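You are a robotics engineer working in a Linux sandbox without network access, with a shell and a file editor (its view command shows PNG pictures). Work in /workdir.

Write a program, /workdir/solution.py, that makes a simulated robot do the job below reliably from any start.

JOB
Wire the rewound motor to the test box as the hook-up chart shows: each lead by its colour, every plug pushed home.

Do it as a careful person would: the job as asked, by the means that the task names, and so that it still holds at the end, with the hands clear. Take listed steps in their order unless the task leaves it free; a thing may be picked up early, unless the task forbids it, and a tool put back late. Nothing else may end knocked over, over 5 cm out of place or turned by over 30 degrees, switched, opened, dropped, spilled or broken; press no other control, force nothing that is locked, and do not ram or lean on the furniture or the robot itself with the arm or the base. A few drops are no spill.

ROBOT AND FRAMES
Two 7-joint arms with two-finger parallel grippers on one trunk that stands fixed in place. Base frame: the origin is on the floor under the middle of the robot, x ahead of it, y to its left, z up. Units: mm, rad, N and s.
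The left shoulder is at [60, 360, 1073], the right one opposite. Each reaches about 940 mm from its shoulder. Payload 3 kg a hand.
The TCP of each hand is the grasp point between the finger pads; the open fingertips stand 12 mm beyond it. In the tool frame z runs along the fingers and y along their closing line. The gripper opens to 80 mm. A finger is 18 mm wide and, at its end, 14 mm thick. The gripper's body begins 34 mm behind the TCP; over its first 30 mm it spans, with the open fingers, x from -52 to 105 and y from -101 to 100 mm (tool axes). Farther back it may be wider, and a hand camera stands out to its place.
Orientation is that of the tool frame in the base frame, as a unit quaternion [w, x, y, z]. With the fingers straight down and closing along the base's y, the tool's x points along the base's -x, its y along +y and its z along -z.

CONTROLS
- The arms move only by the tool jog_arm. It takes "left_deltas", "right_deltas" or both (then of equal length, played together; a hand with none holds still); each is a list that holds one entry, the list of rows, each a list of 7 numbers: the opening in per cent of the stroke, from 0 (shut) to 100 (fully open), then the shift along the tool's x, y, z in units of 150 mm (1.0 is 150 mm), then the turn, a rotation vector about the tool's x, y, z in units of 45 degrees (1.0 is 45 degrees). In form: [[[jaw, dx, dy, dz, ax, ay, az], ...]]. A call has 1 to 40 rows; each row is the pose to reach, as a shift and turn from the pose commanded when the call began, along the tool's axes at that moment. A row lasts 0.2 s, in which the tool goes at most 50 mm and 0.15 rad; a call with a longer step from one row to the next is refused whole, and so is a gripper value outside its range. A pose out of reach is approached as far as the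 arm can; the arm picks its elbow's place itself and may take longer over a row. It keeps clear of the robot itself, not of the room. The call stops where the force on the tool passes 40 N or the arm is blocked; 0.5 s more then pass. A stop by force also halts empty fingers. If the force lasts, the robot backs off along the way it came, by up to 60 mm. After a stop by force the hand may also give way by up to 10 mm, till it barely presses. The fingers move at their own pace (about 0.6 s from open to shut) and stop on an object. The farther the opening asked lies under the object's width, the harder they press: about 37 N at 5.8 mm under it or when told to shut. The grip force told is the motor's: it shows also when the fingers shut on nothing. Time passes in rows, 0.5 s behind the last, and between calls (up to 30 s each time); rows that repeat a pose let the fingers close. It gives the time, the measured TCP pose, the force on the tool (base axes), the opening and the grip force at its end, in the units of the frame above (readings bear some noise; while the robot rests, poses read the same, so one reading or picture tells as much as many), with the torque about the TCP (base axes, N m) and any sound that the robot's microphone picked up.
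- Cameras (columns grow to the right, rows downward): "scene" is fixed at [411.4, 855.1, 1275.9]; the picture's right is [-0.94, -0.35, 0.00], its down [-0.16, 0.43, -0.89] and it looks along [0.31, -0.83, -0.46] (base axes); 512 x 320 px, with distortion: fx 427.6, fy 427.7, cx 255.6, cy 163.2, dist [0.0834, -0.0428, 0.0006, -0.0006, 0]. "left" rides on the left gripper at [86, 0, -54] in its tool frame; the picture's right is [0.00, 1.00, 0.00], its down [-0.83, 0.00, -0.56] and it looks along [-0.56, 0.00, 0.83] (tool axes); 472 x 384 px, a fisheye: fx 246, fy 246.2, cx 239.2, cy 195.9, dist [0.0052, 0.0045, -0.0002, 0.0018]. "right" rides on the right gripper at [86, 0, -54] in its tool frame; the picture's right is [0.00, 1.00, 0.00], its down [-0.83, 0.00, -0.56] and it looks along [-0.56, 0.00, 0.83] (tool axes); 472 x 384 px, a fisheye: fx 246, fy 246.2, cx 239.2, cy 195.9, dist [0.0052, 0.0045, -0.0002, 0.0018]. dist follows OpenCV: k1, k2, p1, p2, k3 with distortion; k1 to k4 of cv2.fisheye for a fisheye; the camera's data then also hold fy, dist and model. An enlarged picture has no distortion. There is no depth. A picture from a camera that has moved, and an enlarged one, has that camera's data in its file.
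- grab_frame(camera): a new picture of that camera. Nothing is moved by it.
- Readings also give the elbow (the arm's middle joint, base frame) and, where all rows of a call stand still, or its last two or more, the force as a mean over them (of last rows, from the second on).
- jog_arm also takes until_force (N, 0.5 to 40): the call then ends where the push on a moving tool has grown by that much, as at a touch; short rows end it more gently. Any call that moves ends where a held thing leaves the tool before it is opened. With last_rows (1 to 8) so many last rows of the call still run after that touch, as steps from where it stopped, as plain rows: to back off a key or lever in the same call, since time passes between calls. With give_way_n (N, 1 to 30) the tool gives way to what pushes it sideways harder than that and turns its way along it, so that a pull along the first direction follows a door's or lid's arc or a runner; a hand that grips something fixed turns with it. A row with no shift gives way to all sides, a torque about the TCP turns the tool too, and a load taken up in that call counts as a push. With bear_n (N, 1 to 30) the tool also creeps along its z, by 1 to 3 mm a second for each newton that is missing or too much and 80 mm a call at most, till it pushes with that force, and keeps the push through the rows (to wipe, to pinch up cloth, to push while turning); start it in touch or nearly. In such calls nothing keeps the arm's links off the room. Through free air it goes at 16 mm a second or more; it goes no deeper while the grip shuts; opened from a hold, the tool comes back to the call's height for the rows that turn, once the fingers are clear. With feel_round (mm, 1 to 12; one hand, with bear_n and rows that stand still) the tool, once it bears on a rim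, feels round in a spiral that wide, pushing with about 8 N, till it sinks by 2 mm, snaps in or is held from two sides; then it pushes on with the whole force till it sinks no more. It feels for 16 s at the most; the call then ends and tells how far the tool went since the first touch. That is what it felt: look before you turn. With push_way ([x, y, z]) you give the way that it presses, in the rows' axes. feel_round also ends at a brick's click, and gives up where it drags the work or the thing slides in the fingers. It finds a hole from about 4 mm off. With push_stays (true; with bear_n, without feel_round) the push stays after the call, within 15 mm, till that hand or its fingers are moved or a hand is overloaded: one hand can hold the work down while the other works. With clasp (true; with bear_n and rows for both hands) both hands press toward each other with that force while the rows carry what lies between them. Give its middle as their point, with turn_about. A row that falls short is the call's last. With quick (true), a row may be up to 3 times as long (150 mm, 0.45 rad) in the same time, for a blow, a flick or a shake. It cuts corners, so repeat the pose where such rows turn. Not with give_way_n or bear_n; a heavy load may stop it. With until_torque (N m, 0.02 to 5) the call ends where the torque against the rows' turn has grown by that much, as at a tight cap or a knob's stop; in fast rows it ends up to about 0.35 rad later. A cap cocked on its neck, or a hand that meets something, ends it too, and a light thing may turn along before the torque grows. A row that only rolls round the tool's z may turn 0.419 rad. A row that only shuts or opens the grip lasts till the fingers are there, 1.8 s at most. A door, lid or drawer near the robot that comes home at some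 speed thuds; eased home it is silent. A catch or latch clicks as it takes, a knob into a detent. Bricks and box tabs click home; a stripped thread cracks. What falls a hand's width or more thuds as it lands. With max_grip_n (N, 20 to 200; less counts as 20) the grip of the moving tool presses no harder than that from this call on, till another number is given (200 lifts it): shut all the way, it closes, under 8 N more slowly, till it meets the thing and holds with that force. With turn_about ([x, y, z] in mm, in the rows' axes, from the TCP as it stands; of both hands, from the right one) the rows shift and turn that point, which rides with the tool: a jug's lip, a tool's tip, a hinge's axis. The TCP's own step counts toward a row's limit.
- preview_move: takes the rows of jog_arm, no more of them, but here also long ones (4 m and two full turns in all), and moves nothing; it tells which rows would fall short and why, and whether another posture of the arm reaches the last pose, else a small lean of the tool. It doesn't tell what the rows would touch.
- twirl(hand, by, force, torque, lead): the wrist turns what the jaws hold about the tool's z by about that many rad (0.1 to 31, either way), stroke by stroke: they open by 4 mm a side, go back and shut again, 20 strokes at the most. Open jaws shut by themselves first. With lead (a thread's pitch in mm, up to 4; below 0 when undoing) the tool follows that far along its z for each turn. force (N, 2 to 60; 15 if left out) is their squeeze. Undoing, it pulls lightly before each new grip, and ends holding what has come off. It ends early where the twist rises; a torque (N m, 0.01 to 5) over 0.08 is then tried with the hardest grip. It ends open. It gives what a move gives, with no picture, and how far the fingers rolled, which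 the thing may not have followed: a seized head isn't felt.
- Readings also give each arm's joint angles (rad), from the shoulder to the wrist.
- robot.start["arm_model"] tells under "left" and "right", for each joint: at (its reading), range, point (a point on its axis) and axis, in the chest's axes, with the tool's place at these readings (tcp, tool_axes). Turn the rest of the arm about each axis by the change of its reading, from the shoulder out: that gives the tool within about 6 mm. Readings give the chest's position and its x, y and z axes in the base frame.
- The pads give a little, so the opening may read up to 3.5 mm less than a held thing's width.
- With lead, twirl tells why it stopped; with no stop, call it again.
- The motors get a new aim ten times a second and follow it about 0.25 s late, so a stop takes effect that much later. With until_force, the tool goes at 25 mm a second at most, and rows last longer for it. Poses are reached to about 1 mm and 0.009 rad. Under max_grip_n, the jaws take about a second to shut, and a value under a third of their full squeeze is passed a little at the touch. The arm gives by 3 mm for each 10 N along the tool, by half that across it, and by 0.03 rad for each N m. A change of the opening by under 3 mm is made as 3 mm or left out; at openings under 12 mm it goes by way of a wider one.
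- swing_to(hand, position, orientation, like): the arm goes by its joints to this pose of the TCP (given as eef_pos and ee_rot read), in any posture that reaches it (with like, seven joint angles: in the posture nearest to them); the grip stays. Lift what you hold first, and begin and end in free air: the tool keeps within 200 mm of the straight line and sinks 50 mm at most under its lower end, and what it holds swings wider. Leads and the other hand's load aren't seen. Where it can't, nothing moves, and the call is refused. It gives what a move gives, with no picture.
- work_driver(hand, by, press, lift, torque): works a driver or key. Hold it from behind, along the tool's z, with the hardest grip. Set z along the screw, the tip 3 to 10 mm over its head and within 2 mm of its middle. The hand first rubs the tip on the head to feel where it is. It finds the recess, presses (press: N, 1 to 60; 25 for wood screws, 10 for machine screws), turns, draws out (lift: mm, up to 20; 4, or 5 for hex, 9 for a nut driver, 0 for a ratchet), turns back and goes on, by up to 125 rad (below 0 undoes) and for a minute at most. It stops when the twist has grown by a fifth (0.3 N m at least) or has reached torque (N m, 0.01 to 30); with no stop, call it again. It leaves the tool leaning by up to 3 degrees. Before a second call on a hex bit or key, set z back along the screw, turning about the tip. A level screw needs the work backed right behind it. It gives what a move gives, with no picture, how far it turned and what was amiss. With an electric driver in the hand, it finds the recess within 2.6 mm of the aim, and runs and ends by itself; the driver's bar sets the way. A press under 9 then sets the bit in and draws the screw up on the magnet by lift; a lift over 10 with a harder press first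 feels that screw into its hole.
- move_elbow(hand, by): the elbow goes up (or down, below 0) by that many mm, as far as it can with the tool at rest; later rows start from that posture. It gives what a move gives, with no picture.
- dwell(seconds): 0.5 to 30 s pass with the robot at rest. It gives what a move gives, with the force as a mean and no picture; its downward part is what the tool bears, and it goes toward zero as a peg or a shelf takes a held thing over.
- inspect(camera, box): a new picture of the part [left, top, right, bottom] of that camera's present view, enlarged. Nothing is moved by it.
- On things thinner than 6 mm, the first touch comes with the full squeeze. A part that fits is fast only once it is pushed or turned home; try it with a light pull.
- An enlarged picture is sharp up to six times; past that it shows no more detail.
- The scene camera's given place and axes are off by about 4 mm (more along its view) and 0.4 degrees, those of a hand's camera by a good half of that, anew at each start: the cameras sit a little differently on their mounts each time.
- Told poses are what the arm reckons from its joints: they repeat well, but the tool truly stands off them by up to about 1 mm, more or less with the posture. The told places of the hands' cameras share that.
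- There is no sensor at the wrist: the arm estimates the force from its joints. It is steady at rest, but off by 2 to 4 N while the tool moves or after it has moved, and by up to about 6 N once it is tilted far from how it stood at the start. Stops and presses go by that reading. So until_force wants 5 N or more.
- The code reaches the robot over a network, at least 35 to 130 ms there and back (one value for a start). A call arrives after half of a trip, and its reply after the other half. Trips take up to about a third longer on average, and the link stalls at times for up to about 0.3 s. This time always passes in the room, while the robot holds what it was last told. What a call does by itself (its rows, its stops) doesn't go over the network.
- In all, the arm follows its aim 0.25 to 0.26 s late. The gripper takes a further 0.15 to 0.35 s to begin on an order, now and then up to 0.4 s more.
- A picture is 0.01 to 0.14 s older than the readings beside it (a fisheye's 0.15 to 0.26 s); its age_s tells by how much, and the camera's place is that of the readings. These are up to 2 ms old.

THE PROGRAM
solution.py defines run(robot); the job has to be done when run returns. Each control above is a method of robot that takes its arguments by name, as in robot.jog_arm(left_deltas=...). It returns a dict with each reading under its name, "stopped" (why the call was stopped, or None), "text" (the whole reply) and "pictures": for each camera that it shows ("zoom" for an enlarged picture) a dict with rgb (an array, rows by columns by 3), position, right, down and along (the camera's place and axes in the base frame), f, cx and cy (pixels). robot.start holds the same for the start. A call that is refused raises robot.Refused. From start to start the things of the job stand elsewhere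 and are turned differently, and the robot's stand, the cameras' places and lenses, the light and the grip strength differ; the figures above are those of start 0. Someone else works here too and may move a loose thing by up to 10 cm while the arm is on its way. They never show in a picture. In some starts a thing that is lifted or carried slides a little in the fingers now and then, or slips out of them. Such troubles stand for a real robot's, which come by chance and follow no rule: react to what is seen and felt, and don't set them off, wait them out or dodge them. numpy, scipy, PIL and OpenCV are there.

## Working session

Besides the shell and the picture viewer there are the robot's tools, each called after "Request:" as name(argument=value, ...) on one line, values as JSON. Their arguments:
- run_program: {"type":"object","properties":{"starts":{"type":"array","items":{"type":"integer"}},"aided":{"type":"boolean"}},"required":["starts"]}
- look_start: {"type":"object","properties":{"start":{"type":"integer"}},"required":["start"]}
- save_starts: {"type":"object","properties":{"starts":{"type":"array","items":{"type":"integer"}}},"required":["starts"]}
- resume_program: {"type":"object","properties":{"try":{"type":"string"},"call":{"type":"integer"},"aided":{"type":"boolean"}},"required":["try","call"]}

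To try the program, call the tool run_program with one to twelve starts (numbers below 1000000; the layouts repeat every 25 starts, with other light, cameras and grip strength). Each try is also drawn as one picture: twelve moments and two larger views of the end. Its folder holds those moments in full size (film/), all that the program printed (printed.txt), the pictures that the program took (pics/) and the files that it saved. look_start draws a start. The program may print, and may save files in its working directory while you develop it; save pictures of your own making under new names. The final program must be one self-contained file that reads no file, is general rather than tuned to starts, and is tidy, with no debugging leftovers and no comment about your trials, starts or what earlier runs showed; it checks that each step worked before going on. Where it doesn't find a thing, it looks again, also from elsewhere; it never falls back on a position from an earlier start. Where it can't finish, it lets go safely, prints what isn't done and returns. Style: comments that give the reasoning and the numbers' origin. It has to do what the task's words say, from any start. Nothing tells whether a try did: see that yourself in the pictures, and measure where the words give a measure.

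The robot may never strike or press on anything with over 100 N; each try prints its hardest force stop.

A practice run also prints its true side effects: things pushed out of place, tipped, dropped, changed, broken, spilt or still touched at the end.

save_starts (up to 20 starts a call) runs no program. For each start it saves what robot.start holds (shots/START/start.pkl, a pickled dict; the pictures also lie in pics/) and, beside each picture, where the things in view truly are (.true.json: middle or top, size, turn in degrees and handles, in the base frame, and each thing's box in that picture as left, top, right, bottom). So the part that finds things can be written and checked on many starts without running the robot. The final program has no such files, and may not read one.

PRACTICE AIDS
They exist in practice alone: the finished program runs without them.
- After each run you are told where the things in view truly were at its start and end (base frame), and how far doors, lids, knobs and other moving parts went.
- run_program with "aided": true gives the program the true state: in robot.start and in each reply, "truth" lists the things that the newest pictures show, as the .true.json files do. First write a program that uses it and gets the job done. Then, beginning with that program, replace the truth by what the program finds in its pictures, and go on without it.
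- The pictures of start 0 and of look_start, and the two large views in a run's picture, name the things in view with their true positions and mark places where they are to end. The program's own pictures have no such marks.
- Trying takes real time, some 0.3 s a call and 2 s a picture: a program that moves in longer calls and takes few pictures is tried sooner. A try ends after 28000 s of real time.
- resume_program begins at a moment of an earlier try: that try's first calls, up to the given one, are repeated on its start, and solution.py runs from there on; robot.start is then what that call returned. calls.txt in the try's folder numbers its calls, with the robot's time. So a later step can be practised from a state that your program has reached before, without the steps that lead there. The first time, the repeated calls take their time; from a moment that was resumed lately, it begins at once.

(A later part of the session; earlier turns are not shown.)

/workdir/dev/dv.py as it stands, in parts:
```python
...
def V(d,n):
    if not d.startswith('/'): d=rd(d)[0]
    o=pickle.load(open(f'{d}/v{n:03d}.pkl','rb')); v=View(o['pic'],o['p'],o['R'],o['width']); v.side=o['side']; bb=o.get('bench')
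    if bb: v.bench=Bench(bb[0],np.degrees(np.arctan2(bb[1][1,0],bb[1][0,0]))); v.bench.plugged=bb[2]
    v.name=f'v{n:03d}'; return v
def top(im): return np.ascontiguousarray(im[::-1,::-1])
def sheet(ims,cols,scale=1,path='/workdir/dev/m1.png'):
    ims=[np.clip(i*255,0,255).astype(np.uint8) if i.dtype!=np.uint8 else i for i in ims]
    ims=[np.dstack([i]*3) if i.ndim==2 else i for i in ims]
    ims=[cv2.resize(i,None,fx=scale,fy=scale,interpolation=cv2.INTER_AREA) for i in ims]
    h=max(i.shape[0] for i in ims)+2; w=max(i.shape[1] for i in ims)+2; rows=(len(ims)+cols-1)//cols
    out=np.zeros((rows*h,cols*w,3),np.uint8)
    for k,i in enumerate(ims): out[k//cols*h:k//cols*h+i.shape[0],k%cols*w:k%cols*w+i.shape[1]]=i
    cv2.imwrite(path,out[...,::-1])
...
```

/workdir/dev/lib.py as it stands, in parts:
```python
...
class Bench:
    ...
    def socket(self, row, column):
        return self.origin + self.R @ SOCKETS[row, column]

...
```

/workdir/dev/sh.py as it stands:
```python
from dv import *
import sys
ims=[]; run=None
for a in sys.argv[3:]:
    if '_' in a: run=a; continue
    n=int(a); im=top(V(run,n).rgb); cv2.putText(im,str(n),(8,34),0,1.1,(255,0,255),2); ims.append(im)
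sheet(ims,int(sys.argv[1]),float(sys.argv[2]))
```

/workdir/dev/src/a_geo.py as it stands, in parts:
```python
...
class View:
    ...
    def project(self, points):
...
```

Request:
run_program(starts=[57,60,126,154,158,161])

```text
start 57: the program ran to its end; ended at 1378 s after 775 calls; force stops 0; side effects: none; picture: runs/048_start57/film.png
truly, at the start (base frame, mm): red test lead middle [536.0, 359.0, 722.0]; red plug middle [570.0, 260.0, 726.0], turned -149.0 degrees; red plug middle [608.0, 283.0, 726.0], turned -150.0 degrees; blue test lead middle [574.0, -314.0, 723.0]; blue plug middle [545.0, -213.0, 726.0], turned 173.0 degrees; blue plug middle [589.0, -210.0, 726.0], turned 116.0 degrees; yellow test lead middle [742.0, 279.0, 722.0]; yellow plug middle [676.0, 197.0, 726.0], turned -23.0 degrees; yellow plug middle [715.0, 177.0, 726.0], turned 145.0 degrees; black test lead middle [675.0, -348.0, 723.0]; black plug middle [650.0, -246.0, 726.0], turned 172.0 degrees; black plug middle [694.0, -245.0, 726.0], turned 10.0 degrees; green test lead middle [892.0, 244.0, 722.0]; green plug middle [848.0, 149.0, 726.0], turned -7.0 degrees; green plug middle [891.0, 139.0, 726.0], turned 161.0 degrees; white test lead middle [794.0, -359.0, 723.0]
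truly, at the end (base frame, mm): red test lead middle [737.0, 104.0, 789.0]; red plug middle [762.0, 60.0, 772.0], turned 151.0 degrees; red plug middle [647.0, 100.0, 772.0], turned -47.0 degrees; blue test lead middle [721.0, -18.0, 842.0]; blue plug middle [762.0, -100.0, 772.0], turned 18.0 degrees; blue plug middle [647.0, 60.0, 772.0], turned -90.0 degrees; yellow test lead middle [729.0, 15.0, 844.0]; yellow plug middle [762.0, -20.0, 772.0], turned 173.0 degrees; yellow plug middle [647.0, 20.0, 772.0], turned 5.0 degrees; black test lead middle [725.0, -5.0, 845.0]; black plug middle [762.0, 20.0, 772.0], turned 25.0 degrees; black plug middle [647.0, -20.0, 772.0], turned -169.0 degrees; green test lead middle [716.0, 27.0, 842.0]; green plug middle [762.0, 100.0, 772.0], turned 150.0 degrees; green plug middle [647.0, -60.0, 772.0], turned -80.0 degrees; white test lead middle [738.0, -103.0, 789.0]
01  0.27  0.01] q 3.17 tip [-38.32   0.13   4.49]
   hole touch [-0.62 -0.03 -1.46] tip moved [ 0.29 -0.27  0.36] tilt [ 0. -0. -1.] reach 40.2
   poke 0 0 [-0.57 -0.32 -4.22] [4.  0.7 4. ]
   steepen 0
   press 14 0 [ -0.69  -0.36 -10.09] [ 3.  -0.2 10.4] 11.3
   press 18 0 [ -0.89  -0.11 -11.57] [ 2.9  0.1 17.1] 11.3
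    heard: snap
   press 20 1 [ -0.99  -0.02 -14.79] [ 1.5  1.3 14.9] 11.3
   press 22 2 [ -1.5   -0.01 -16.46] [ 0.1 -0.8 19.4] 11.3
   press 24 3 [ -1.7   -0.11 -19.06] [ 0.2  0.  17.6] 11.3
   DATA right 0 sized [ -2.33  -0.14 -20.51] touch [ -1.7   -0.11 -19.06] leap 4.7
===== red 0 True
   picture 140 left t 1281.3
   picture 141 left t 1283.0
search red [691.33 211.36 724.7 ] [<red [691.4 210.1 724.7] yaw 131 dip -0 s 0.95>]
   pick left <red [691.4 210.1 724.7] yaw 131 dip -0 s 0.95> <grip -90 skew 0 open 26>
   picture 142 left t 1295.1
   close <red [691.1 209.8 724.7] yaw 131 dip -0 s 0.97>
   picture 143 left t 1297.7
   close <red [691.1 209.8 724.7] yaw 131 dip -0 s 0.95>
   gripped 11.3 z -0.5 [-0.36  1.03  0.66  1.67 -0.87  0.76 -3.26]
   prior [-38.24   0.     7.03] [-1.  0.  0.]
   picture 144 left t 1317.5
   picture 145 left t 1319.6
   picture 146 left t 1321.5
   held [ 0.59  0.11  1.17 -1.01  0.31  0.  ] q 3.73 tip [-38.82  -0.29   6.5 ]
   picture 147 left t 1324.9
   socket [-1.11 -1.47  1.42] clear 0.73
   stopped left [641.2  95.4 798.9] stopped in row 12 (left hand): the force on the tool changed by as much as was asked; the commanded pose now lies on the row's line, as far along as the tool got [ 1.  -3.2 -0.8]
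   picture 148 left t 1329.1
   held [ 0.36 -0.04 -0.03 -0.15  0.11  0.01] q 2.26 tip [-39.18  -0.33   6.62]
   hole touch [-0.2  -0.01 -0.52] tip moved [-0.12 -0.03 -0.36] tilt [-0. -0. -1.] reach 40.2
   poke 0 0 [-0.48 -0.46 -4.57] [-1.2 -2.3  4.3]
   steepen 0
   press 14 0 [ -0.5   -0.36 -10.75] [ 2.2 -2.5 11.4] 11.3
   press 18 0 [ -0.62  -0.56 -12.51] [-0.6 -2.2 16. ] 11.3
    heard: snap
   press 20 1 [ -0.62  -0.46 -16.01] [-0.7 -1.7 14.9] 11.3
   press 22 2 [ -0.23  -0.55 -17.2 ] [ 0.4 -1.  21.6] 11.3
   DATA left 0 sized [ -0.43  -0.55 -17.72] touch [ -0.23  -0.55 -17.2 ] leap 5.26
   picture 149 right t 1371.3
   picture 150 right t 1373.0
check [-0.03 -0.13 -0.08  0.03 -0.15  0.13 -0.14 -0.26 -0.28 -0.2  -0.02 -0.14] [-0.17 -0.3  -0.28  0.02 -0.19  0.11 -0.15 -0.39 -0.28 -0.38 -0.01 -0.17] [0, 0]
All twelve plugs have snapped home.
DONE 12 [[1, 1, 1, 1, 1, 1], [1, 1, 1, 1, 1, 1]] 1374.3 1378.3

start 60: the program ran to its end; ended at 1460 s after 799 calls; force stops 0; side effects: none; picture: runs/048_start60/film.png
truly, at the start (base frame, mm): red test lead middle [536.0, 134.0, 722.0]; red plug middle [572.0, 35.0, 726.0], turned -149.0 degrees; red plug middle [609.0, 58.0, 726.0], turned -149.0 degrees; blue test lead middle [599.0, -460.0, 723.0]; blue plug middle [562.0, -361.0, 726.0], turned 173.0 degrees; blue plug middle [605.0, -356.0, 726.0], turned 176.0 degrees; yellow test lead middle [744.0, 129.0, 722.0]; yellow plug middle [674.0, 51.0, 726.0], turned -24.0 degrees; yellow plug middle [712.0, 29.0, 726.0], turned 136.0 degrees; black test lead middle [650.0, -487.0, 724.0]; black plug middle [651.0, -382.0, 726.0], turned 170.0 degrees; black plug middle [694.0, -390.0, 726.0], turned 166.0 degrees; green test lead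 middle [816.0, 220.0, 723.0]; green plug middle [750.0, 137.0, 726.0], turned -159.0 degrees; green plug middle [790.0, 118.0, 726.0], turned 125.0 degrees; white test lead middle [750.0, -496.0, 723.0]
truly, at the end (base frame, mm): red test lead middle [746.0, -38.0, 808.0]; red plug middle [647.0, -50.0, 772.0], turned 135.0 degrees; red plug middle [762.0, -90.0, 772.0], turned 153.0 degrees; blue test lead middle [724.0, -162.0, 832.0]; blue plug middle [762.0, -250.0, 772.0], turned 11.0 degrees; blue plug middle [647.0, -90.0, 772.0], turned -81.0 degrees; yellow test lead middle [739.0, -111.0, 813.0]; yellow plug middle [762.0, -170.0, 772.0], turned 173.0 degrees; yellow plug middle [647.0, -130.0, 772.0], turned 10.0 degrees; black test lead middle [741.0, -187.0, 816.0]; black plug middle [762.0, -130.0, 772.0], turned 9.0 degrees; black plug middle [647.0, -170.0, 772.0], turned 138.0 degrees; green test lead middle [731.0, -148.0, 834.0]; green plug middle [648.0, -210.0, 772.0], turned 135.0 degrees; green plug middle [762.0, -50.0, 772.0], turned 162.0 degrees; white test lead middle [736.0, -256.0, 789.0]
 picture 145 right t 1321.5
   held [-0.33  0.29 -0.28 -0.01  0.1  -0.  ] q 2.83 tip [-43.36   1.51   4.98]
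   hole touch [-0.92  0.06 -2.3 ] tip moved [-0.3  -0.35  0.33] tilt [-0. -0. -1.] reach 42.6
   poke 0 0 [-0.53 -0.41 -4.99] [ 0.5 -0.8  4.6]
   steepen 0
   press 14 0 [ -0.6   -0.38 -10.94] [ 1.9 -0.3 12.6] 11.3
   press 18 0 [ -0.74  -0.34 -11.9 ] [ 1.7 -0.9 17. ] 11.3
    heard: snap
   press 20 1 [ -0.72  -0.38 -15.62] [-0.4 -1.3 12.3] 11.3
   press 22 2 [ -1.16  -0.27 -19.28] [-2.4 -0.2 19.7] 11.3
   DATA right 0 sized [ -2.08  -0.21 -21.58] touch [ -1.16  -0.27 -19.28] leap 4.68
===== red 0 True
   picture 146 left t 1365.7
   picture 147 left t 1367.5
search red [705.38 113.19 724.8 ] [<red [729.3  87.7 724.8] yaw 130 dip -0 s 0.93>]
   pick left <red [729.3  87.7 724.8] yaw 130 dip -0 s 0.93> <grip -90 skew 0 open 26>
   picture 148 left t 1379.9
   close <red [728.7  87.2 724.8] yaw 130 dip -0 s 0.97>
   picture 149 left t 1382.5
   close <red [729.   87.5 724.8] yaw 130 dip -0 s 0.95>
   gripped 11.3 z 0.9 [ 0.11  1.1   0.38  1.3  -0.47  0.82 -3.39]
   prior [-39.78   0.     8.33] [-1. -0. -0.]
   picture 150 left t 1401.2
   picture 151 left t 1403.1
   picture 152 left t 1405.1
   held [-0.52 -0.87 -0.51  1.28  0.45  0.  ] q 4.07 tip [-39.25   0.59   8.04]
   picture 153 left t 1408.4
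   socket [-1.29  1.93  5.79] clear 0.65
   stopped left [639.3 -54.5 799.9] stopped in row 15 (left hand): the force on the tool changed by as much as was asked; the commanded pose now lies on the row's line, as far along as the tool got [ 0.  -0.1  0. ]
   picture 154 left t 1413.2
   held [-1.11  0.06  0.25  0.01 -0.36  0.02] q 2.84 tip [-38.14   0.76   7.82]
   hole touch [-1.23  0.04 -2.68] tip moved [0.25 0.17 1.11] tilt [ 0.    0.01 -1.  ] reach 41.1
   poke 0 0 [ 0.16  0.14 -4.44] [ 1.5 -0.2  4.3]
   steepen 0
   press 14 0 [ -0.1    0.16 -11.1 ] [1.3 0.2 9.6] 11.3
    heard: snap
   press 18 0 [ -0.06  -0.03 -15.26] [-0.5  2.9 12. ] 11.3
   press 20 1 [ -0.88   0.07 -16.01] [ 0.2  0.  20.1] 11.3
   press 22 2 [ -1.18  -0.04 -16.48] [ 0.4  0.4 20.2] 11.3
   DATA left 0 sized [ -2.41   0.01 -19.16] touch [ -1.18  -0.04 -16.48] leap 6.82
   picture 155 left t 1452.1
   picture 156 left t 1453.9
check [-0.13 -0.07 -0.25  0.11 -0.08  0.12 -0.28 -0.51 -0.17 -0.24 -0.22 -0.04] [-0.25 -0.07 -0.29  0.03 -0.12  0.11 -0.28 -0.45 -0.11 -0.46  0.21 -0.18] [0, 0]
All twelve plugs have snapped home.
DONE 12 [[1, 1, 1, 1, 1, 1], [1, 1, 1, 1, 1, 1]] 1459.5 1460.4

start 126: the program ran to its end; ended at 1323 s after 758 calls; force stops 0; side effects: none; picture: runs/048_start126/film.png
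truly, at the start (base frame, mm): red test lead middle [592.0, 137.0, 722.0]; red plug middle [612.0, 34.0, 726.0], turned -164.0 degrees; red plug middle [653.0, 51.0, 726.0], turned -170.0 degrees; blue test lead middle [665.0, -480.0, 723.0]; blue plug middle [631.0, -381.0, 726.0], turned 176.0 degrees; blue plug middle [675.0, -376.0, 726.0], turned 118.0 degrees; yellow test lead middle [758.0, 171.0, 722.0]; yellow plug middle [713.0, 76.0, 726.0], turned -9.0 degrees; yellow plug middle [756.0, 66.0, 726.0], turned 159.0 degrees; black test lead middle [749.0, -466.0, 723.0]; black plug middle [737.0, -361.0, 726.0], turned 164.0 degrees; black plug middle [780.0, -366.0, 726.0], turned 4.0 degrees; green test lead middle [869.0, 185.0, 722.0]; green plug middle [813.0, 96.0, 726.0], turned -14.0 degrees; green plug middle [854.0, 81.0, 726.0], turned 154.0 degrees; white test lead middle [814.0, -511.0, 723.0]
truly, at the end (base frame, mm): red test lead middle [786.0, -44.0, 787.0]; red plug middle [812.0, -90.0, 772.0], turned 157.0 degrees; red plug middle [697.0, -50.0, 772.0], turned -52.0 degrees; blue test lead middle [754.0, -194.0, 811.0]; blue plug middle [812.0, -250.0, 772.0], turned 21.0 degrees; blue plug middle [697.0, -90.0, 772.0], turned -140.0 degrees; yellow test lead middle [777.0, -192.0, 802.0]; yellow plug middle [812.0, -170.0, 772.0], turned -171.0 degrees; yellow plug middle [697.0, -130.0, 772.0], turned -140.0 degrees; black test lead middle [776.0, -166.0, 843.0]; black plug middle [812.0, -130.0, 772.0], turned 11.0 degrees; black plug middle [697.0, -170.0, 772.0], turned -171.0 degrees; green test lead middle [774.0, -133.0, 829.0]; green plug middle [812.0, -50.0, 772.0], turned 149.0 degrees; green plug middle [697.0,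 -210.0, 772.0], turned -81.0 degrees; white test lead middle [755.0, -224.0, 854.0]
.   -0.01 -1.  ] reach 41.9
   poke 0 0 [-0.41 -0.   -4.2 ] [0.9 0.5 5.5]
   steepen 0
   press 14 0 [ -0.38   0.1  -10.09] [ 1.1  2.6 11.8] 11.2
   press 18 0 [ -0.52  -0.06 -11.58] [ 2.   1.2 19. ] 11.2
   press 20 1 [ -0.83  -0.   -11.97] [ 0.7  1.7 19.8] 11.2
   press 22 2 [ -1.32   0.2  -14.48] [-0.6  1.3 16.2] 11.2
    heard: snap
   press 24 3 [ -1.47   0.14 -16.45] [-1.6  0.8 22.7] 11.2
   press 26 4 [ -1.87   0.04 -17.65] [-1.1  0.8 25. ] 11.2
   DATA right 0 sized [ -2.42   0.02 -19.15] touch [ -1.87   0.04 -17.65] leap 4.48
===== red 0 True
   picture 139 left t 1226.3
   picture 140 left t 1228.0
search red [750.08  60.89 724.6 ] [<red [750.4  59.5 724.6] yaw 132 dip -0 s 0.93>]
   pick left <red [750.4  59.5 724.6] yaw 132 dip -0 s 0.93> <grip -90 skew 0 open 26>
   picture 141 left t 1240.2
   close <red [748.3  57.7 724.6] yaw 131 dip -0 s 0.95>
   picture 142 left t 1242.7
   close <red [748.4  57.8 724.6] yaw 131 dip -0 s 0.93>
   gripped 11.2 z 0.1 [ 0.18  1.22  0.38  1.08 -0.46  0.92 -3.39]
   prior [-39.26   0.     7.53] [-1. -0. -0.]
   picture 143 left t 1260.5
   picture 144 left t 1262.3
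   picture 145 left t 1265.7
   held [ 4.65 -0.12  2.37  1.22  0.57  0.  ] q 3.43 tip [-43.89  -0.2    4.38]
   picture 146 left t 1268.7
   socket [ 3.81 -1.23  1.9 ] clear 0.74
   stopped left [689.3 -54.3 801.7] stopped in row 16 (left hand): the force on the tool changed by as much as was asked; the commanded pose now lies on the row's line, as far along as the tool got [ 3.4 -0.4  6.7]
   picture 147 left t 1273.5
   held [ 0.06 -0.05  0.11 -0.08 -0.17  0.01] q 2.64 tip [-43.95  -0.05   4.31]
   hole touch [-1.   -0.02 -2.64] tip moved [ 0.07  0.15 -0.06] tilt [-0.  0. -1.] reach 43.1
   poke 0 0 [ 0.03 -0.09 -4.02] [-1.1  0.9  6.1]
   steepen 0
   press 14 0 [ -0.06   0.21 -10.19] [-0.6  0.2 11. ] 11.2
   press 18 0 [ -0.44   0.28 -11.57] [ 1.5 -1.4 17.8] 11.2
    heard: snap
   press 20 1 [ -0.24   0.35 -14.67] [-1.8  2.  13.2] 11.2
   press 22 2 [ -0.87   0.28 -15.95] [-1.4  0.5 20.3] 11.2
   press 24 3 [ -1.64   0.28 -16.4 ] [-2.6  1.2 22.6] 11.2
   DATA left 0 sized [ -2.63   0.26 -19.04] touch [ -1.64   0.28 -16.4 ] leap 4.48
   picture 148 left t 1315.4
   picture 149 left t 1317.0
check [ 0.06 -0.02 -0.24  0.14 -0.05  0.12 -0.32 -0.55 -0.17 -0.58 -0.04 -0.09] [-0.03 -0.02 -0.16  0.09 -0.15  0.05 -0.29 -0.49 -0.08 -0.33 -0.22 -0.09] [0, 0]
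All twelve plugs have snapped home.
DONE 12 [[1, 1, 1, 1, 1, 1], [1, 1, 1, 1, 1, 1]] 1322.3 1323.2

start 154: the program ran to its end; ended at 2932 s after 1707 calls; force stops 0; side effects: none; picture: runs/048_start154/film.png
truly, at the start (base frame, mm): red test lead middle [677.0, 349.0, 724.0]; red plug middle [608.0, 272.0, 726.0], turned 154.0 degrees; red plug middle [646.0, 247.0, 726.0], turned 147.0 degrees; blue test lead middle [595.0, -289.0, 722.0]; blue plug middle [611.0, -185.0, 726.0], turned -21.0 degrees; blue plug middle [652.0, -201.0, 726.0], turned 103.0 degrees; yellow test lead middle [703.0, 346.0, 724.0]; yellow plug middle [719.0, 244.0, 726.0], turned 17.0 degrees; yellow plug middle [759.0, 255.0, 726.0], turned 23.0 degrees; black test lead middle [740.0, -337.0, 723.0]; black plug middle [703.0, -238.0, 726.0], turned 179.0 degrees; black plug middle [746.0, -232.0, 726.0], turned 17.0 degrees; green test lead middle [822.0, 326.0, 722.0]; green plug middle [812.0, 221.0, 726.0], turned 12.0 degrees; green plug middle [855.0, 226.0, 726.0], turned -180.0 degrees; white test lead middle [812.0, -381.0, 723.0]
truly, at the end (base frame, mm): red test lead middle [795.0, 115.0, 816.0]; red plug middle [697.0, 100.0, 772.0], turned 133.0 degrees; red plug middle [812.0, 60.0, 772.0], turned 168.0 degrees; blue test lead middle [767.0, -18.0, 829.0]; blue plug middle [812.0, -100.0, 772.0], turned 27.0 degrees; blue plug middle [697.0, 60.0, 772.0], turned -136.0 degrees; yellow test lead middle [764.0, 34.0, 793.0]; yellow plug middle [812.0, -20.0, 772.0], turned 171.0 degrees; yellow plug middle [697.0, 20.0, 772.0], turned -135.0 degrees; black test lead middle [777.0, -10.0, 849.0]; black plug middle [812.0,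 20.0, 772.0], turned 11.0 degrees; black plug middle [697.0, -20.0, 772.0], turned -173.0 degrees; green test lead middle [754.0, 45.0, 813.0]; green plug middle [812.0, 100.0, 772.0], turned 161.0 degrees; green plug middle [697.0, -60.0, 772.0], turned -50.0 degrees; white test lead middle [752.0, -108.0, 788.0]
e [724.14  -3.05 718.2 ] []
   picture 355 left t 2760.0
   picture 356 left t 2761.6
search white [874.14  26.95 718.2 ] []
   picture 357 left t 2767.3
   picture 358 left t 2768.9
search white [754.14 256.95 718.2 ] []
   lay again white
   stopped right [795.  -64.4 808.5] stopped in row 10 (right hand): the force on the tool changed by as much as was asked; the commanded pose now lies on the row's line, as far along as the tool got [-3.7 -0.4  4.4]
With the white lead, the plug would not come out again; looking again.
===== white 0 True
   picture 359 right t 2797.3
   picture 360 right t 2798.9
search white [ 794.73 -244.21  724.2 ] []
   picture 361 right t 2802.7
   picture 362 right t 2804.3
search white [ 754.14 -263.05  718.2 ] []
   picture 363 right t 2809.9
   picture 364 right t 2811.5
search white [724.14  -3.05 718.2 ] []
   picture 365 left t 2823.5
   picture 366 left t 2825.1
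search white [874.14  26.95 718.2 ] []
   picture 367 left t 2832.7
   picture 368 left t 2834.3
search white [754.14 256.95 718.2 ] []
   lay again white
   stopped right [795.2 -65.  808.4] stopped in row 9 (right hand): the force on the tool changed by as much as was asked; the commanded pose now lies on the row's line, as far along as the tool got [-3.2 -0.9  4.1]
With the white lead, the plug would not come out again; looking again.
===== white 0 True
   picture 369 right t 2862.6
   picture 370 right t 2864.4
search white [ 794.73 -244.21  724.2 ] []
   picture 371 right t 2869.4
   picture 372 right t 2871.0
search white [ 754.14 -263.05  718.2 ] []
   picture 373 right t 2875.7
   picture 374 right t 2877.2
search white [724.14  -3.05 718.2 ] []
   picture 375 left t 2887.1
   picture 376 left t 2888.8
search white [874.14  26.95 718.2 ] []
   picture 377 left t 2896.6
   picture 378 left t 2898.2
search white [754.14 256.95 718.2 ] []
   lay again white
   stopped right [795.2 -65.3 808.7] stopped in row 9 (right hand): the force on the tool changed by as much as was asked; the commanded pose now lies on the row's line, as far along as the tool got [-1.7  1.2  2.9]
With the white lead, the plug would not come out again; looking again.
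   picture 379 right t 2924.3
   picture 380 right t 2925.9
check [ 0.05  0.1  -0.03  0.1  -0.01  0.1  -0.24 -0.39 -0.05 -0.27 -0.16 -0.17] [ 0.   -0.1  -0.22  0.13 -0.1   0.13 -0.28 -0.45 -0.01 -0.35 -0.14 -0.2 ] [0, 0]
Not done: the white lead in test socket 6.
DONE 11 [[1, 1, 1, 1, 1, 0], [1, 1, 1, 1, 1, 1]] 2928.2 2932.4

start 158: the program ran to its end; ended at 1626 s after 876 calls; force stops 0; side effects: none; picture: runs/048_start158/film.png
truly, at the start (base frame, mm): red test lead middle [606.0, 185.0, 722.0]; red plug middle [607.0, 80.0, 726.0], turned 18.0 degrees; red plug middle [650.0, 89.0, 726.0], turned 180.0 degrees; blue test lead middle [632.0, -420.0, 723.0]; blue plug middle [635.0, -315.0, 726.0], turned 156.0 degrees; blue plug middle [677.0, -325.0, 726.0], turned 100.0 degrees; yellow test lead middle [782.0, 229.0, 724.0]; yellow plug middle [709.0, 153.0, 726.0], turned 147.0 degrees; yellow plug middle [746.0, 130.0, 726.0], turned 148.0 degrees; black test lead middle [716.0, -442.0, 723.0]; black plug middle [728.0, -338.0, 726.0], turned 151.0 degrees; black plug middle [769.0, -352.0, 726.0], turned -9.0 degrees; green test lead middle [858.0, 241.0, 724.0]; green plug middle [854.0, 137.0, 726.0], turned 10.0 degrees; green plug middle [898.0, 143.0, 726.0], turned 10.0 degrees; white test lead middle [876.0, -459.0, 723.0]
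truly, at the end (base frame, mm): red test lead middle [785.0, 10.0, 789.0]; red plug middle [812.0, -40.0, 772.0], turned 152.0 degrees; red plug middle [697.0, 0.0, 772.0], turned -25.0 degrees; blue test lead middle [775.0, -111.0, 837.0]; blue plug middle [812.0, -200.0, 772.0], turned 13.0 degrees; blue plug middle [697.0, -40.0, 772.0], turned -82.0 degrees; yellow test lead middle [774.0, -139.0, 793.0]; yellow plug middle [812.0, -120.0, 772.0], turned 170.0 degrees; yellow plug middle [697.0, -80.0, 772.0], turned -136.0 degrees; black test lead middle [774.0, -126.0, 839.0]; black plug middle [812.0, -80.0, 772.0], turned 11.0 degrees; black plug middle [697.0, -120.0, 772.0], turned -153.0 degrees; green test lead middle [768.0, -82.0, 848.0]; green plug middle [697.0, -160.0, 772.0], turned 134.0 degrees; green plug middle [812.0, 0.0, 772.0], turned 152.0 degrees; white test lead middle [787.0, -204.0, 788.0]
ilt [-0.   -0.01 -1.  ] reach 41.1
   poke 0 0 [ 0.19 -0.35 -4.3 ] [ 0.4 -0.2  5.1]
   steepen 0
   press 14 0 [-0.25 -0.3  -9.92] [-0.3 -0.3 11.3] 11.3
   press 18 0 [ -0.17  -0.5  -11.5 ] [ 1.3  0.4 17.5] 11.3
   press 20 1 [ -0.68  -0.2  -12.18] [ 1.7  0.6 20.1] 11.3
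   press 22 2 [ -1.08  -0.25 -14.58] [-1.5 -0.1 17.4] 11.3
    heard: snap
   press 24 3 [ -1.5   -0.27 -16.43] [-2.5  1.  20.5] 11.2
   press 26 4 [ -1.8   -0.23 -19.73] [-3.  -0.  18.7] 11.2
   DATA right 0 sized [ -3.18  -0.12 -22.79] touch [ -1.8   -0.23 -19.73] leap 4.25
===== red 0 True
   picture 157 left t 1527.3
   picture 158 left t 1529.1
search red [721.16 186.06 724.8 ] [<red [751.  164.6 724.8] yaw 128 dip -0 s 0.91>]
   pick left <red [751.  164.6 724.8] yaw 128 dip -0 s 0.91> <grip -90 skew 0 open 26>
   picture 159 left t 1541.5
   close <red [743.3 158.7 724.8] yaw 127 dip -0 s 0.95>
   picture 160 left t 1544.0
   close <red [744.1 159.4 724.8] yaw 127 dip -0 s 0.94>
   gripped 11.5 z 0.1 [-0.19  1.18  0.66  1.34 -0.81  0.9  -3.39]
   prior [-38.66   0.     7.6 ] [-1.  0.  0.]
   picture 161 left t 1562.3
   picture 162 left t 1564.0
   picture 163 left t 1566.0
   held [ 4.24 -3.29  1.91  1.92  0.02 -0.  ] q 3.33 tip [-42.88   3.31   4.51]
   picture 164 left t 1568.9
   socket [0.36 4.04 0.72] clear 0.63
   stopped left [689.3  -3.3 799.5] stopped in row 15 (left hand): the force on the tool changed by as much as was asked; the commanded pose now lies on the row's line, as far along as the tool got [-1.2  2.5 -5.5]
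   picture 165 left t 1573.7
   held [-4.21 -0.02  1.7   0.14 -0.04 -0.  ] q 2.33 tip [-38.61   3.28   2.86]
   hole touch [ 0.62 -0.07  1.48] tip moved [ 1.8  -0.01  4.2 ] tilt [ 0.  0. -1.] reach 40.7
   poke 0 0 [-0.01  0.2  -4.18] [1.  0.7 4.7]
   steepen 0
   press 14 0 [-0.22  0.36 -9.87] [ 0.8  0.5 11.6] 11.5
   press 18 0 [ -0.13   0.12 -10.94] [ 0.6  1.1 14.9] 11.5
   press 20 1 [ -0.34   0.31 -13.74] [ 1.1 -0.7 16.9] 11.5
    heard: snap
   press 22 2 [ -0.73   0.36 -15.93] [-1.2  2.3 14.9] 11.5
   press 24 3 [ -1.56   0.62 -17.17] [-1.7  3.7 23.1] 11.5
   DATA left 0 sized [ -0.95   0.55 -15.69] touch [ -1.56   0.62 -17.17] leap 4.99
   picture 166 right t 1620.3
   picture 167 right t 1622.0
check [ 0.03 -0.03 -0.1   0.07 -0.04  0.19 -0.21 -0.33 -0.07 -0.44 -0.09 -0.15] [-0.13 -0.21 -0.19  0.11 -0.1   0.14 -0.2  -0.4   0.07 -0.33  0.16 -0.15] [0, 0]
All twelve plugs have snapped home.
DONE 12 [[1, 1, 1, 1, 1, 1], [1, 1, 1, 1, 1, 1]] 1623.5 1625.7

start 161: the program ran to its end; ended at 1424 s after 820 calls; force stops 0; side effects: none; picture: runs/048_start161/film.png
truly, at the start (base frame, mm): red test lead middle [658.0, 232.0, 723.0]; red plug middle [616.0, 132.0, 726.0], turned -8.0 degrees; red plug middle [658.0, 131.0, 726.0], turned 145.0 degrees; blue test lead middle [608.0, -467.0, 723.0]; blue plug middle [616.0, -362.0, 726.0], turned 152.0 degrees; blue plug middle [658.0, -375.0, 726.0], turned 96.0 degrees; yellow test lead middle [735.0, 208.0, 722.0]; yellow plug middle [709.0, 106.0, 726.0], turned 4.0 degrees; yellow plug middle [753.0, 104.0, 726.0], turned 168.0 degrees; black test lead middle [731.0, -425.0, 723.0]; black plug middle [719.0, -321.0, 726.0], turned 164.0 degrees; black plug middle [763.0,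 -325.0, 726.0], turned 3.0 degrees; green test lead middle [752.0, 281.0, 724.0]; green plug middle [741.0, 174.0, 726.0], turned 2.0 degrees; green plug middle [790.0, 183.0, 726.0], turned 10.0 degrees; white test lead middle [875.0, -412.0, 723.0]
truly, at the end (base frame, mm): red test lead middle [789.0, 3.0, 788.0]; red plug middle [812.0, -40.0, 772.0], turned 153.0 degrees; red plug middle [697.0, 0.0, 772.0], turned -51.0 degrees; blue test lead middle [756.0, -144.0, 806.0]; blue plug middle [812.0, -200.0, 772.0], turned 14.0 degrees; blue plug middle [697.0, -40.0, 772.0], turned -135.0 degrees; yellow test lead middle [775.0, -140.0, 794.0]; yellow plug middle [812.0, -120.0, 772.0], turned 170.0 degrees; yellow plug middle [697.0, -80.0, 772.0], turned -137.0 degrees; black test lead middle [787.0, -135.0, 810.0]; black plug middle [812.0, -80.0, 772.0], turned 20.0 degrees; black plug middle [697.0, -120.0, 772.0], turned -158.0 degrees; green test lead middle [766.0, -62.0, 792.0]; green plug middle [812.0, 0.0, 772.0], turned 168.0 degrees; green plug middle [697.0, -160.0, 772.0], turned -73.0 degrees; white test lead middle [789.0, -201.0, 790.0]
d [ 0.03  0.07 -0.38] tilt [ 0. -0. -1.] reach 42.9
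    miss [-0.54 -0.   -1.08] [ 5.2  0.3 11.3]
    miss [-1.07  0.04 -0.76] [ 5.3  0.3 13.9]
   poke 1.15 0 [ 0.23 -0.2  -4.56] [-1.8  0.9  3.3]
   steepen 0
   press 14 0 [ -0.35  -0.1  -11.2 ] [-2.   0.8 11.4] 11.2
    heard: snap
   press 18 0 [ -0.05  -0.1  -14.6 ] [-2.   0.8 12.6] 11.2
   press 20 1 [ -0.18  -0.1  -15.98] [-1.8  2.3 21.3] 11.2
   press 22 2 [ -0.38  -0.1  -15.98] [-1.9  2.3 21.3] 11.2
   DATA right 0 sized [ -1.    -0.1  -17.56] touch [ -0.38  -0.1  -15.98] leap 5.74
===== red 0 True
   picture 151 left t 1327.6
   picture 152 left t 1329.3
search red [744.95 112.05 725.  ] [<red [744.4 111.2 725. ] yaw 132 dip -0 s 0.89>]
   pick left <red [744.4 111.2 725. ] yaw 132 dip -0 s 0.89> <grip -90 skew 0 open 26>
   picture 153 left t 1341.5
   close <red [742.7 109.7 725. ] yaw 131 dip -0 s 0.95>
   picture 154 left t 1343.9
   close <red [742.6 109.6 725. ] yaw 132 dip -0 s 0.92>
   gripped 11.2 z 0.2 [ 0.07  1.12  0.39  1.27 -0.48  0.84 -3.4 ]
   prior [-38.68  -0.     7.73] [-1.  0.  0.]
   picture 155 left t 1361.8
   picture 156 left t 1363.4
   picture 157 left t 1365.2
   held [ 5.22 -1.   -4.66  1.21 -0.01 -0.  ] q 3.66 tip [-43.89   0.98  11.64]
   picture 158 left t 1368.3
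   socket [-2.61  1.56 -0.24] clear 0.72
   stopped left [689.1  -4.6 799.1] stopped in row 15 (left hand): the force on the tool changed by as much as was asked; the commanded pose now lies on the row's line, as far along as the tool got [-0.4 -2.2  0.4]
   picture 159 left t 1372.8
   held [-0.32 -0.21 -0.01  0.04 -0.23  0.  ] q 2.95 tip [-43.57   1.34  11.64]
   hole touch [-1.39  0.06 -3.01] tip moved [0.02 0.36 0.32] tilt [ 0.  0. -1.] reach 40.1
   poke 0 0 [-0.14 -0.24 -4.18] [1.1 0.3 3.1]
   steepen 0
   press 14 0 [ -0.48  -0.09 -10.7 ] [ 3.3 -0.3 11.6] 10.9
   press 18 0 [ -0.51  -0.07 -11.76] [ 3.7  0.2 15.9] 10.9
    heard: snap
   press 20 1 [ -0.38  -0.04 -15.4 ] [ 2.5  0.  12.5] 10.9
   press 22 2 [ -1.45  -0.12 -16.28] [ 2.7 -0.7 22. ] 10.9
   press 24 3 [ -1.67  -0.2  -16.35] [ 3.5 -1.  24.1] 10.9
   DATA left 0 sized [ -3.07  -0.14 -19.35] touch [ -1.67  -0.2  -16.35] leap 4.69
   picture 160 right t 1417.2
   picture 161 right t 1418.8
check [-0.03 -0.01 -0.13  0.09  0.02  0.15 -0.24 -0.35 -0.01 -0.47  0.03 -0.18] [-0.16 -0.17 -0.19  0.13 -0.07  0.1  -0.24 -0.45  0.02 -0.4   0.01 -0.22] [0, 0]
All twelve plugs have snapped home.
DONE 12 [[1, 1, 1, 1, 1, 1], [1, 1, 1, 1, 1, 1]] 1420.2 1424.0
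```

```bash
cd /workdir/dev && W=230 ./lg2.sh 048_start154 | grep -n "white\|!\|blue 0\|green 0" | head -32
```

```text
10:[62] white 1 False | s [<[780 -285 724] yaw 95 s 0.95>, <[825 -281 724] yaw 94 s 0.92>] | pick right <white [780 -285 724] yaw 95 s 0.95> <grip 44 skew 0 open 26> | rest <white [746 -218 724] yaw -132 s 1.00> way -112 low 14.0 | 
11:    [81] ! With the white lead, the plug did not go into its socket; looking again. (misses 27, clear ['0.54', '0.54', '0.51']) 
12:[81] white 1 False | s [<[717 -234 724] yaw 137 s 0.94>, <[769 -283 733] yaw 90 s 0.79>] | pick right <white [717 -234 724] yaw 137 s 0.94> <grip 44 skew -15 open 31> | rest <white [803 -230 724] yaw -112 s 1.00> way -92 low 14.0 
13:    [100] ! With the white lead, the plug did not go into its socket; looking again. (misses 27, clear ['0.62', '0.55', '0.52']) 
14:[100] white 1 False | s [<[707 -210 724] yaw 158 s 0.97>, <[825 -244 724] yaw -45 s 0.79>, <[816 -242 739] yaw -42 s 0.75>] | pick right <white [707 -210 724] yaw 158 s 0.97> <grip 44 skew -30 open 38> | rest <white [746 -218 724]
15:[109] white 0 False | s [<[794 -245 724] yaw -48 s 0.87>] | ready right (<white [794 -245 724] yaw -48 s 0.87>, <grip -90 skew 30 open 38>) | 
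17:[120] green 0 False | s [<[808 232 724] yaw 108 s 0.91>] | move to <green [697 262 724] yaw 124 s 1.00> | pick left <green [808 232 724] yaw 108 s 0.91> <grip 90 skew 0 open 26> | 
18:[124] green 0 False | s [<[696 259 724] yaw 122 s 0.95>] | ready left (<green [696 259 724] yaw 122 s 0.95>, <grip -90 skew 0 open 26>) | 
20:[135] blue 0 False | s [<[796 -303 724] yaw -110 s 0.90>] | ready right (<blue [796 -303 724] yaw -110 s 0.90>, <grip -90 skew -30 open 38>) | 
21:[137] blue 0 True | s [<[796 -301 724] yaw -109 s 0.91>] | pick right <blue [796 -301 724] yaw -109 s 0.91> <grip -90 skew -30 open 38> | IN right clear 0.72 misses 0 press 26 err [-0.5 -0.63 -15.64] leap 4.01 reach 36.3 | 
22:[146] green 0 True | s [<[695 259 724] yaw 122 s 0.96>] | pick left <green [695 259 724] yaw 122 s 0.96> <grip -90 skew 0 open 26> | IN left clear 0.65 misses 0 press 22 err [-1.62 0.08 -16.15] leap 4.77 reach 39.2 | 
23:[155] white 0 True | s [<[794 -244 724] yaw -45 s 0.88>] | pick right <white [794 -244 724] yaw -45 s 0.88> <grip -90 skew 15 open 31> | IN right clear 0.67 misses 0 press 26 err [-1.39 0.24 -18.34] leap None reach 48.6 | 
24:    [165] ! With the white lead, the plug did not snap home; looking again. 
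25:[165] white 0 True | s [] | s [] | s [] | s [] | s [] | 
26:    [175] ! lay again white 
27:    [175] ! With the white lead, the plug would not come out again; looking again. 
28:[175] white 0 True | s [] | s [] | s [] | s [] | s [] | 
29:    [185] ! lay again white 
30:    [185] ! With the white lead, the plug would not come out again; looking again. 
31:[185] white 0 True | s [] | s [] | s [] | s [] | s [] | 
32:    [195] ! lay again white 
33:    [195] ! With the white lead, the plug would not come out again; looking again. 
34:[195] white 0 True | s [] | s [] | s [] | s [] | s [] | 
35:    [205] ! lay again white 
36:    [205] ! With the white lead, the plug would not come out again; looking again. 
37:[205] white 0 True | s [] | s [] | s [] | s [] | s [] | 
38:    [215] ! lay again white 
39:    [215] ! With the white lead, the plug would not come out again; looking again. 
40:[215] white 0 True | s [] | s [] | s [] | s [] | s [] | 
41:    [225] ! lay again white 
42:    [225] ! With the white lead, the plug would not come out again; looking again. 
44:    [236] ! check [0.08 0.1 0.03 0.08 -0.04 0.06 -0.25 -0.34 -0.06 -0.23 -0.14 -0.17] [-0.05 -0.12 -0.25 0.15 -0.12 0.11 -0.29 -0.44 -0.03 -0.32 -0.12 -0.21] [0, 0] 
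```

```bash
cd /workdir/dev && python3 sh.py 2 0.9 048_start154 379 369
```

```text
(no output)
```

View /workdir/dev/m1.png

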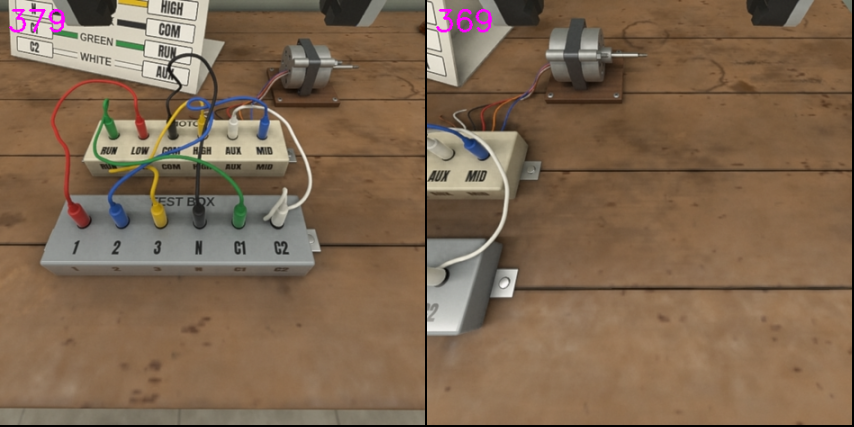

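```bash
cd /workdir/dev && awk '/picture 159 /,/picture 166 /' ../runs/048_start154/printed.txt | grep -v "picture" | sed 's/stopped in row.*got//' | cut -c1-130; echo; awk '/picture 66 /,/picture 101 /' ../runs/048_start154/printed.txt | grep  "held\|hole touch\|gripped\|prior\|socket \[" | cut -c1-120; python3 - <<'E'
from dv import *
r='048_start154'
ims=[top(V(r,n).rgb) for n in (163,164)]
v=V(r,380); u=v.project(v.bench.socket(0,5)+15*Z); k=5
ims.append(top(cv2.warpAffine(v.rgb,np.array([[k,0,236-k*u[0]],[0,k,236-k*u[1]]],float),(472,472),flags=cv2.INTER_CUBIC)))
ims+=[top(V(r,n).rgb) for n in (71,81,90)]
sheet(ims,3,0.7)
E
```

```text
   close <white [ 789.1 -253.3  724.2] yaw -30 dip -0 s 0.57>
   close <white [ 784.7 -256.7  724.2] yaw -52 dip -0 s 0.64>
   gripped 11.3 z 0.3 [ 0.69  1.27 -0.79  1.27  0.96  0.98  0.38]
   prior [-38.63   0.     7.8 ] [-1.  0.  0.]
   held [8.96 2.49 4.29 0.46 0.06 0.  ] q 2.62 tip [-47.59  -2.52   3.22]
   socket [ 2.78 -5.49  3.25] clear 0.67
   stopped right [ 687.2 -104.4  806.8]  [1.  1.8 5.2]
   held [ 0.37 -0.08  0.02 -0.07 -0.02  0.  ] q 3.39 tip [-47.96  -2.43   3.24]
   hole touch [-0.97 -0.13 -2.58] tip moved [-0.03  0.09 -0.37] tilt [-0.  0. -1.] reach 48.6
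   poke 0 0 [ 0.02  0.01 -3.83] [2.  0.9 5.3]
   steepen 0
   press 14 0 [ -0.35   0.01 -10.11] [ 2.4  1.7 12.4] 11.3
   press 18 0 [ -0.08  -0.03 -10.8 ] [ 1.4  1.3 16.1] 11.3
   press 20 1 [ -1.06  -0.23 -11.88] [ 1.4  0.9 19.6] 11.3
   press 22 2 [ -1.26  -0.19 -13.27] [ 1.3  0.9 19.7] 11.3
   press 24 3 [ -1.76  -0.06 -14.43] [-0.8  0.9 22.5] 11.3
   press 26 4 [ -2.13   0.14 -15.74] [-1.1  2.2 21.9] 11.3
   press 26 5 [ -1.39   0.24 -18.34] [-1.6  1.9 22.3] 11.3
   DATA right 0 sized [ -2.36   0.11 -20.91] touch [ -1.39   0.24 -18.34] leap None
   stopped right [ 689.5 -100.5  800.9]  [1.8 2.8 5.4]
   press 16 2 [ -1.96   2.47 -13.02] [ 2.   0.5 19.3] 6.5
   press 20 4 [ -1.76   2.76 -13.32] [ 1.1  0.7 20.6] 6.7
   press 24 4 [ -2.12   2.58 -13.71] [ 1.7  0.2 21.9] 6.7
   press 27 3 [ -2.53   2.78 -14.09] [ 2.1  1.4 27.5] 6.7
   press 30 3 [ -2.28   2.78 -14.17] [ 2.7  2.8 30.1] 6.7
With the white lead, the plug did not snap home; looking again.
===== white 0 True

   gripped 11.3 z 0.04 [-0.11  1.19  0.05  1.13  0.82  1.17  0.91]
   prior [21.23  0.   36.68] [0.69 0.   0.72]
   held [ 0.35 -1.93  5.71  0.46 -0.03 -0.  ] q 4.69 tip [25.8  -1.94 32.77]
   socket [ 1.69 -0.54  3.45] clear 0.54
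   held [-0.17 -0.11 -0.28 -0.09 -0.15  0.  ] q 3.71 tip [25.44 -2.14 32.88]
   hole touch [-0.56  0.01 -0.28] tip moved [-0.33  0.21  0.16] tilt [ 0.03  0.   -1.  ] reach 44.6
   held [ 0.29 -0.11  1.18  1.73 -0.38  0.  ] q 4.01 tip [27.26 -2.44 31.47]
   socket [ 1.61 -0.5   3.68] clear 0.54
   held [-0.58 -0.28  0.17 -0.03  0.34  0.  ] q 3.24 tip [26.94 -2.5  30.96]
   hole touch [-2.07  0.07 -0.99] tip moved [0.12 0.06 0.59] tilt [ 0.03 -0.01 -1.  ] reach 43.7
   held [-0.11  0.35  0.23 -0.68 -0.08  0.  ] q 4.04 tip [26.72 -2.21 31.03]
   socket [ 1.71 -0.41  3.53] clear 0.51
   held [ 0.2   0.02  0.11  0.02 -0.03  0.  ] q 2.93 tip [26.94 -2.21 31.09]
   hole touch [-2.1   0.06 -1.85] tip moved [ 0.13 -0.01 -0.19] tilt [ 0.04  0.   -1.  ] reach 42.8
   gripped 10.9 z 2.14 [-0.03  1.18  0.06  1.1   0.61  1.38  0.72]
   prior [20.3  -0.   38.69] [0.69 0.   0.72]
   held [ 3.27 -1.81  5.01  0.1   1.93  0.  ] q 4.61 tip [26.2  -0.58 37.49]
   socket [ 1.31 -0.49  3.66] clear 0.62
   held [ 0.39 -0.07  0.07  0.08 -1.02  0.  ] q 3.53 tip [26.58 -1.28 37.69]
   hole touch [-0.86 -0.03 -0.46] tip moved [ 0.12  0.71 -0.38] tilt [ 0.04  0.02 -1.  ] reach 48.9
   held [-0.48 -0.25  2.59  4.07 -1.26  0.  ] q 4.12 tip [29.89 -2.24 33.69]
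   socket [ 1.84 -0.59  3.34] clear 0.55
   held [-0.31  0.19  0.16 -0.09 -0.42  0.  ] q 3.81 tip [29.73 -2.31 33.4 ]
   hole touch [-2.1   0.04 -2.01] tip moved [0.1  0.07 0.32] tilt [ 0.03  0.01 -1.  ] reach 45.9
   held [-1.01 -0.34 -3.2  -1.85  0.81  0.  ] q 3.44 tip [26.05 -2.22 35.97]
   socket [ 1.71 -0.36  3.69] clear 0.52
   held [-0.66  0.57 -1.84  0.06  0.   -0.  ] q 2.03 tip [24.32 -1.69 36.82]
   hole touch [-2.1   0.05 -5.62] tip moved [-1.83 -0.53  0.59] tilt [ 0.04 -0.   -1.  ] reach 41.4
```

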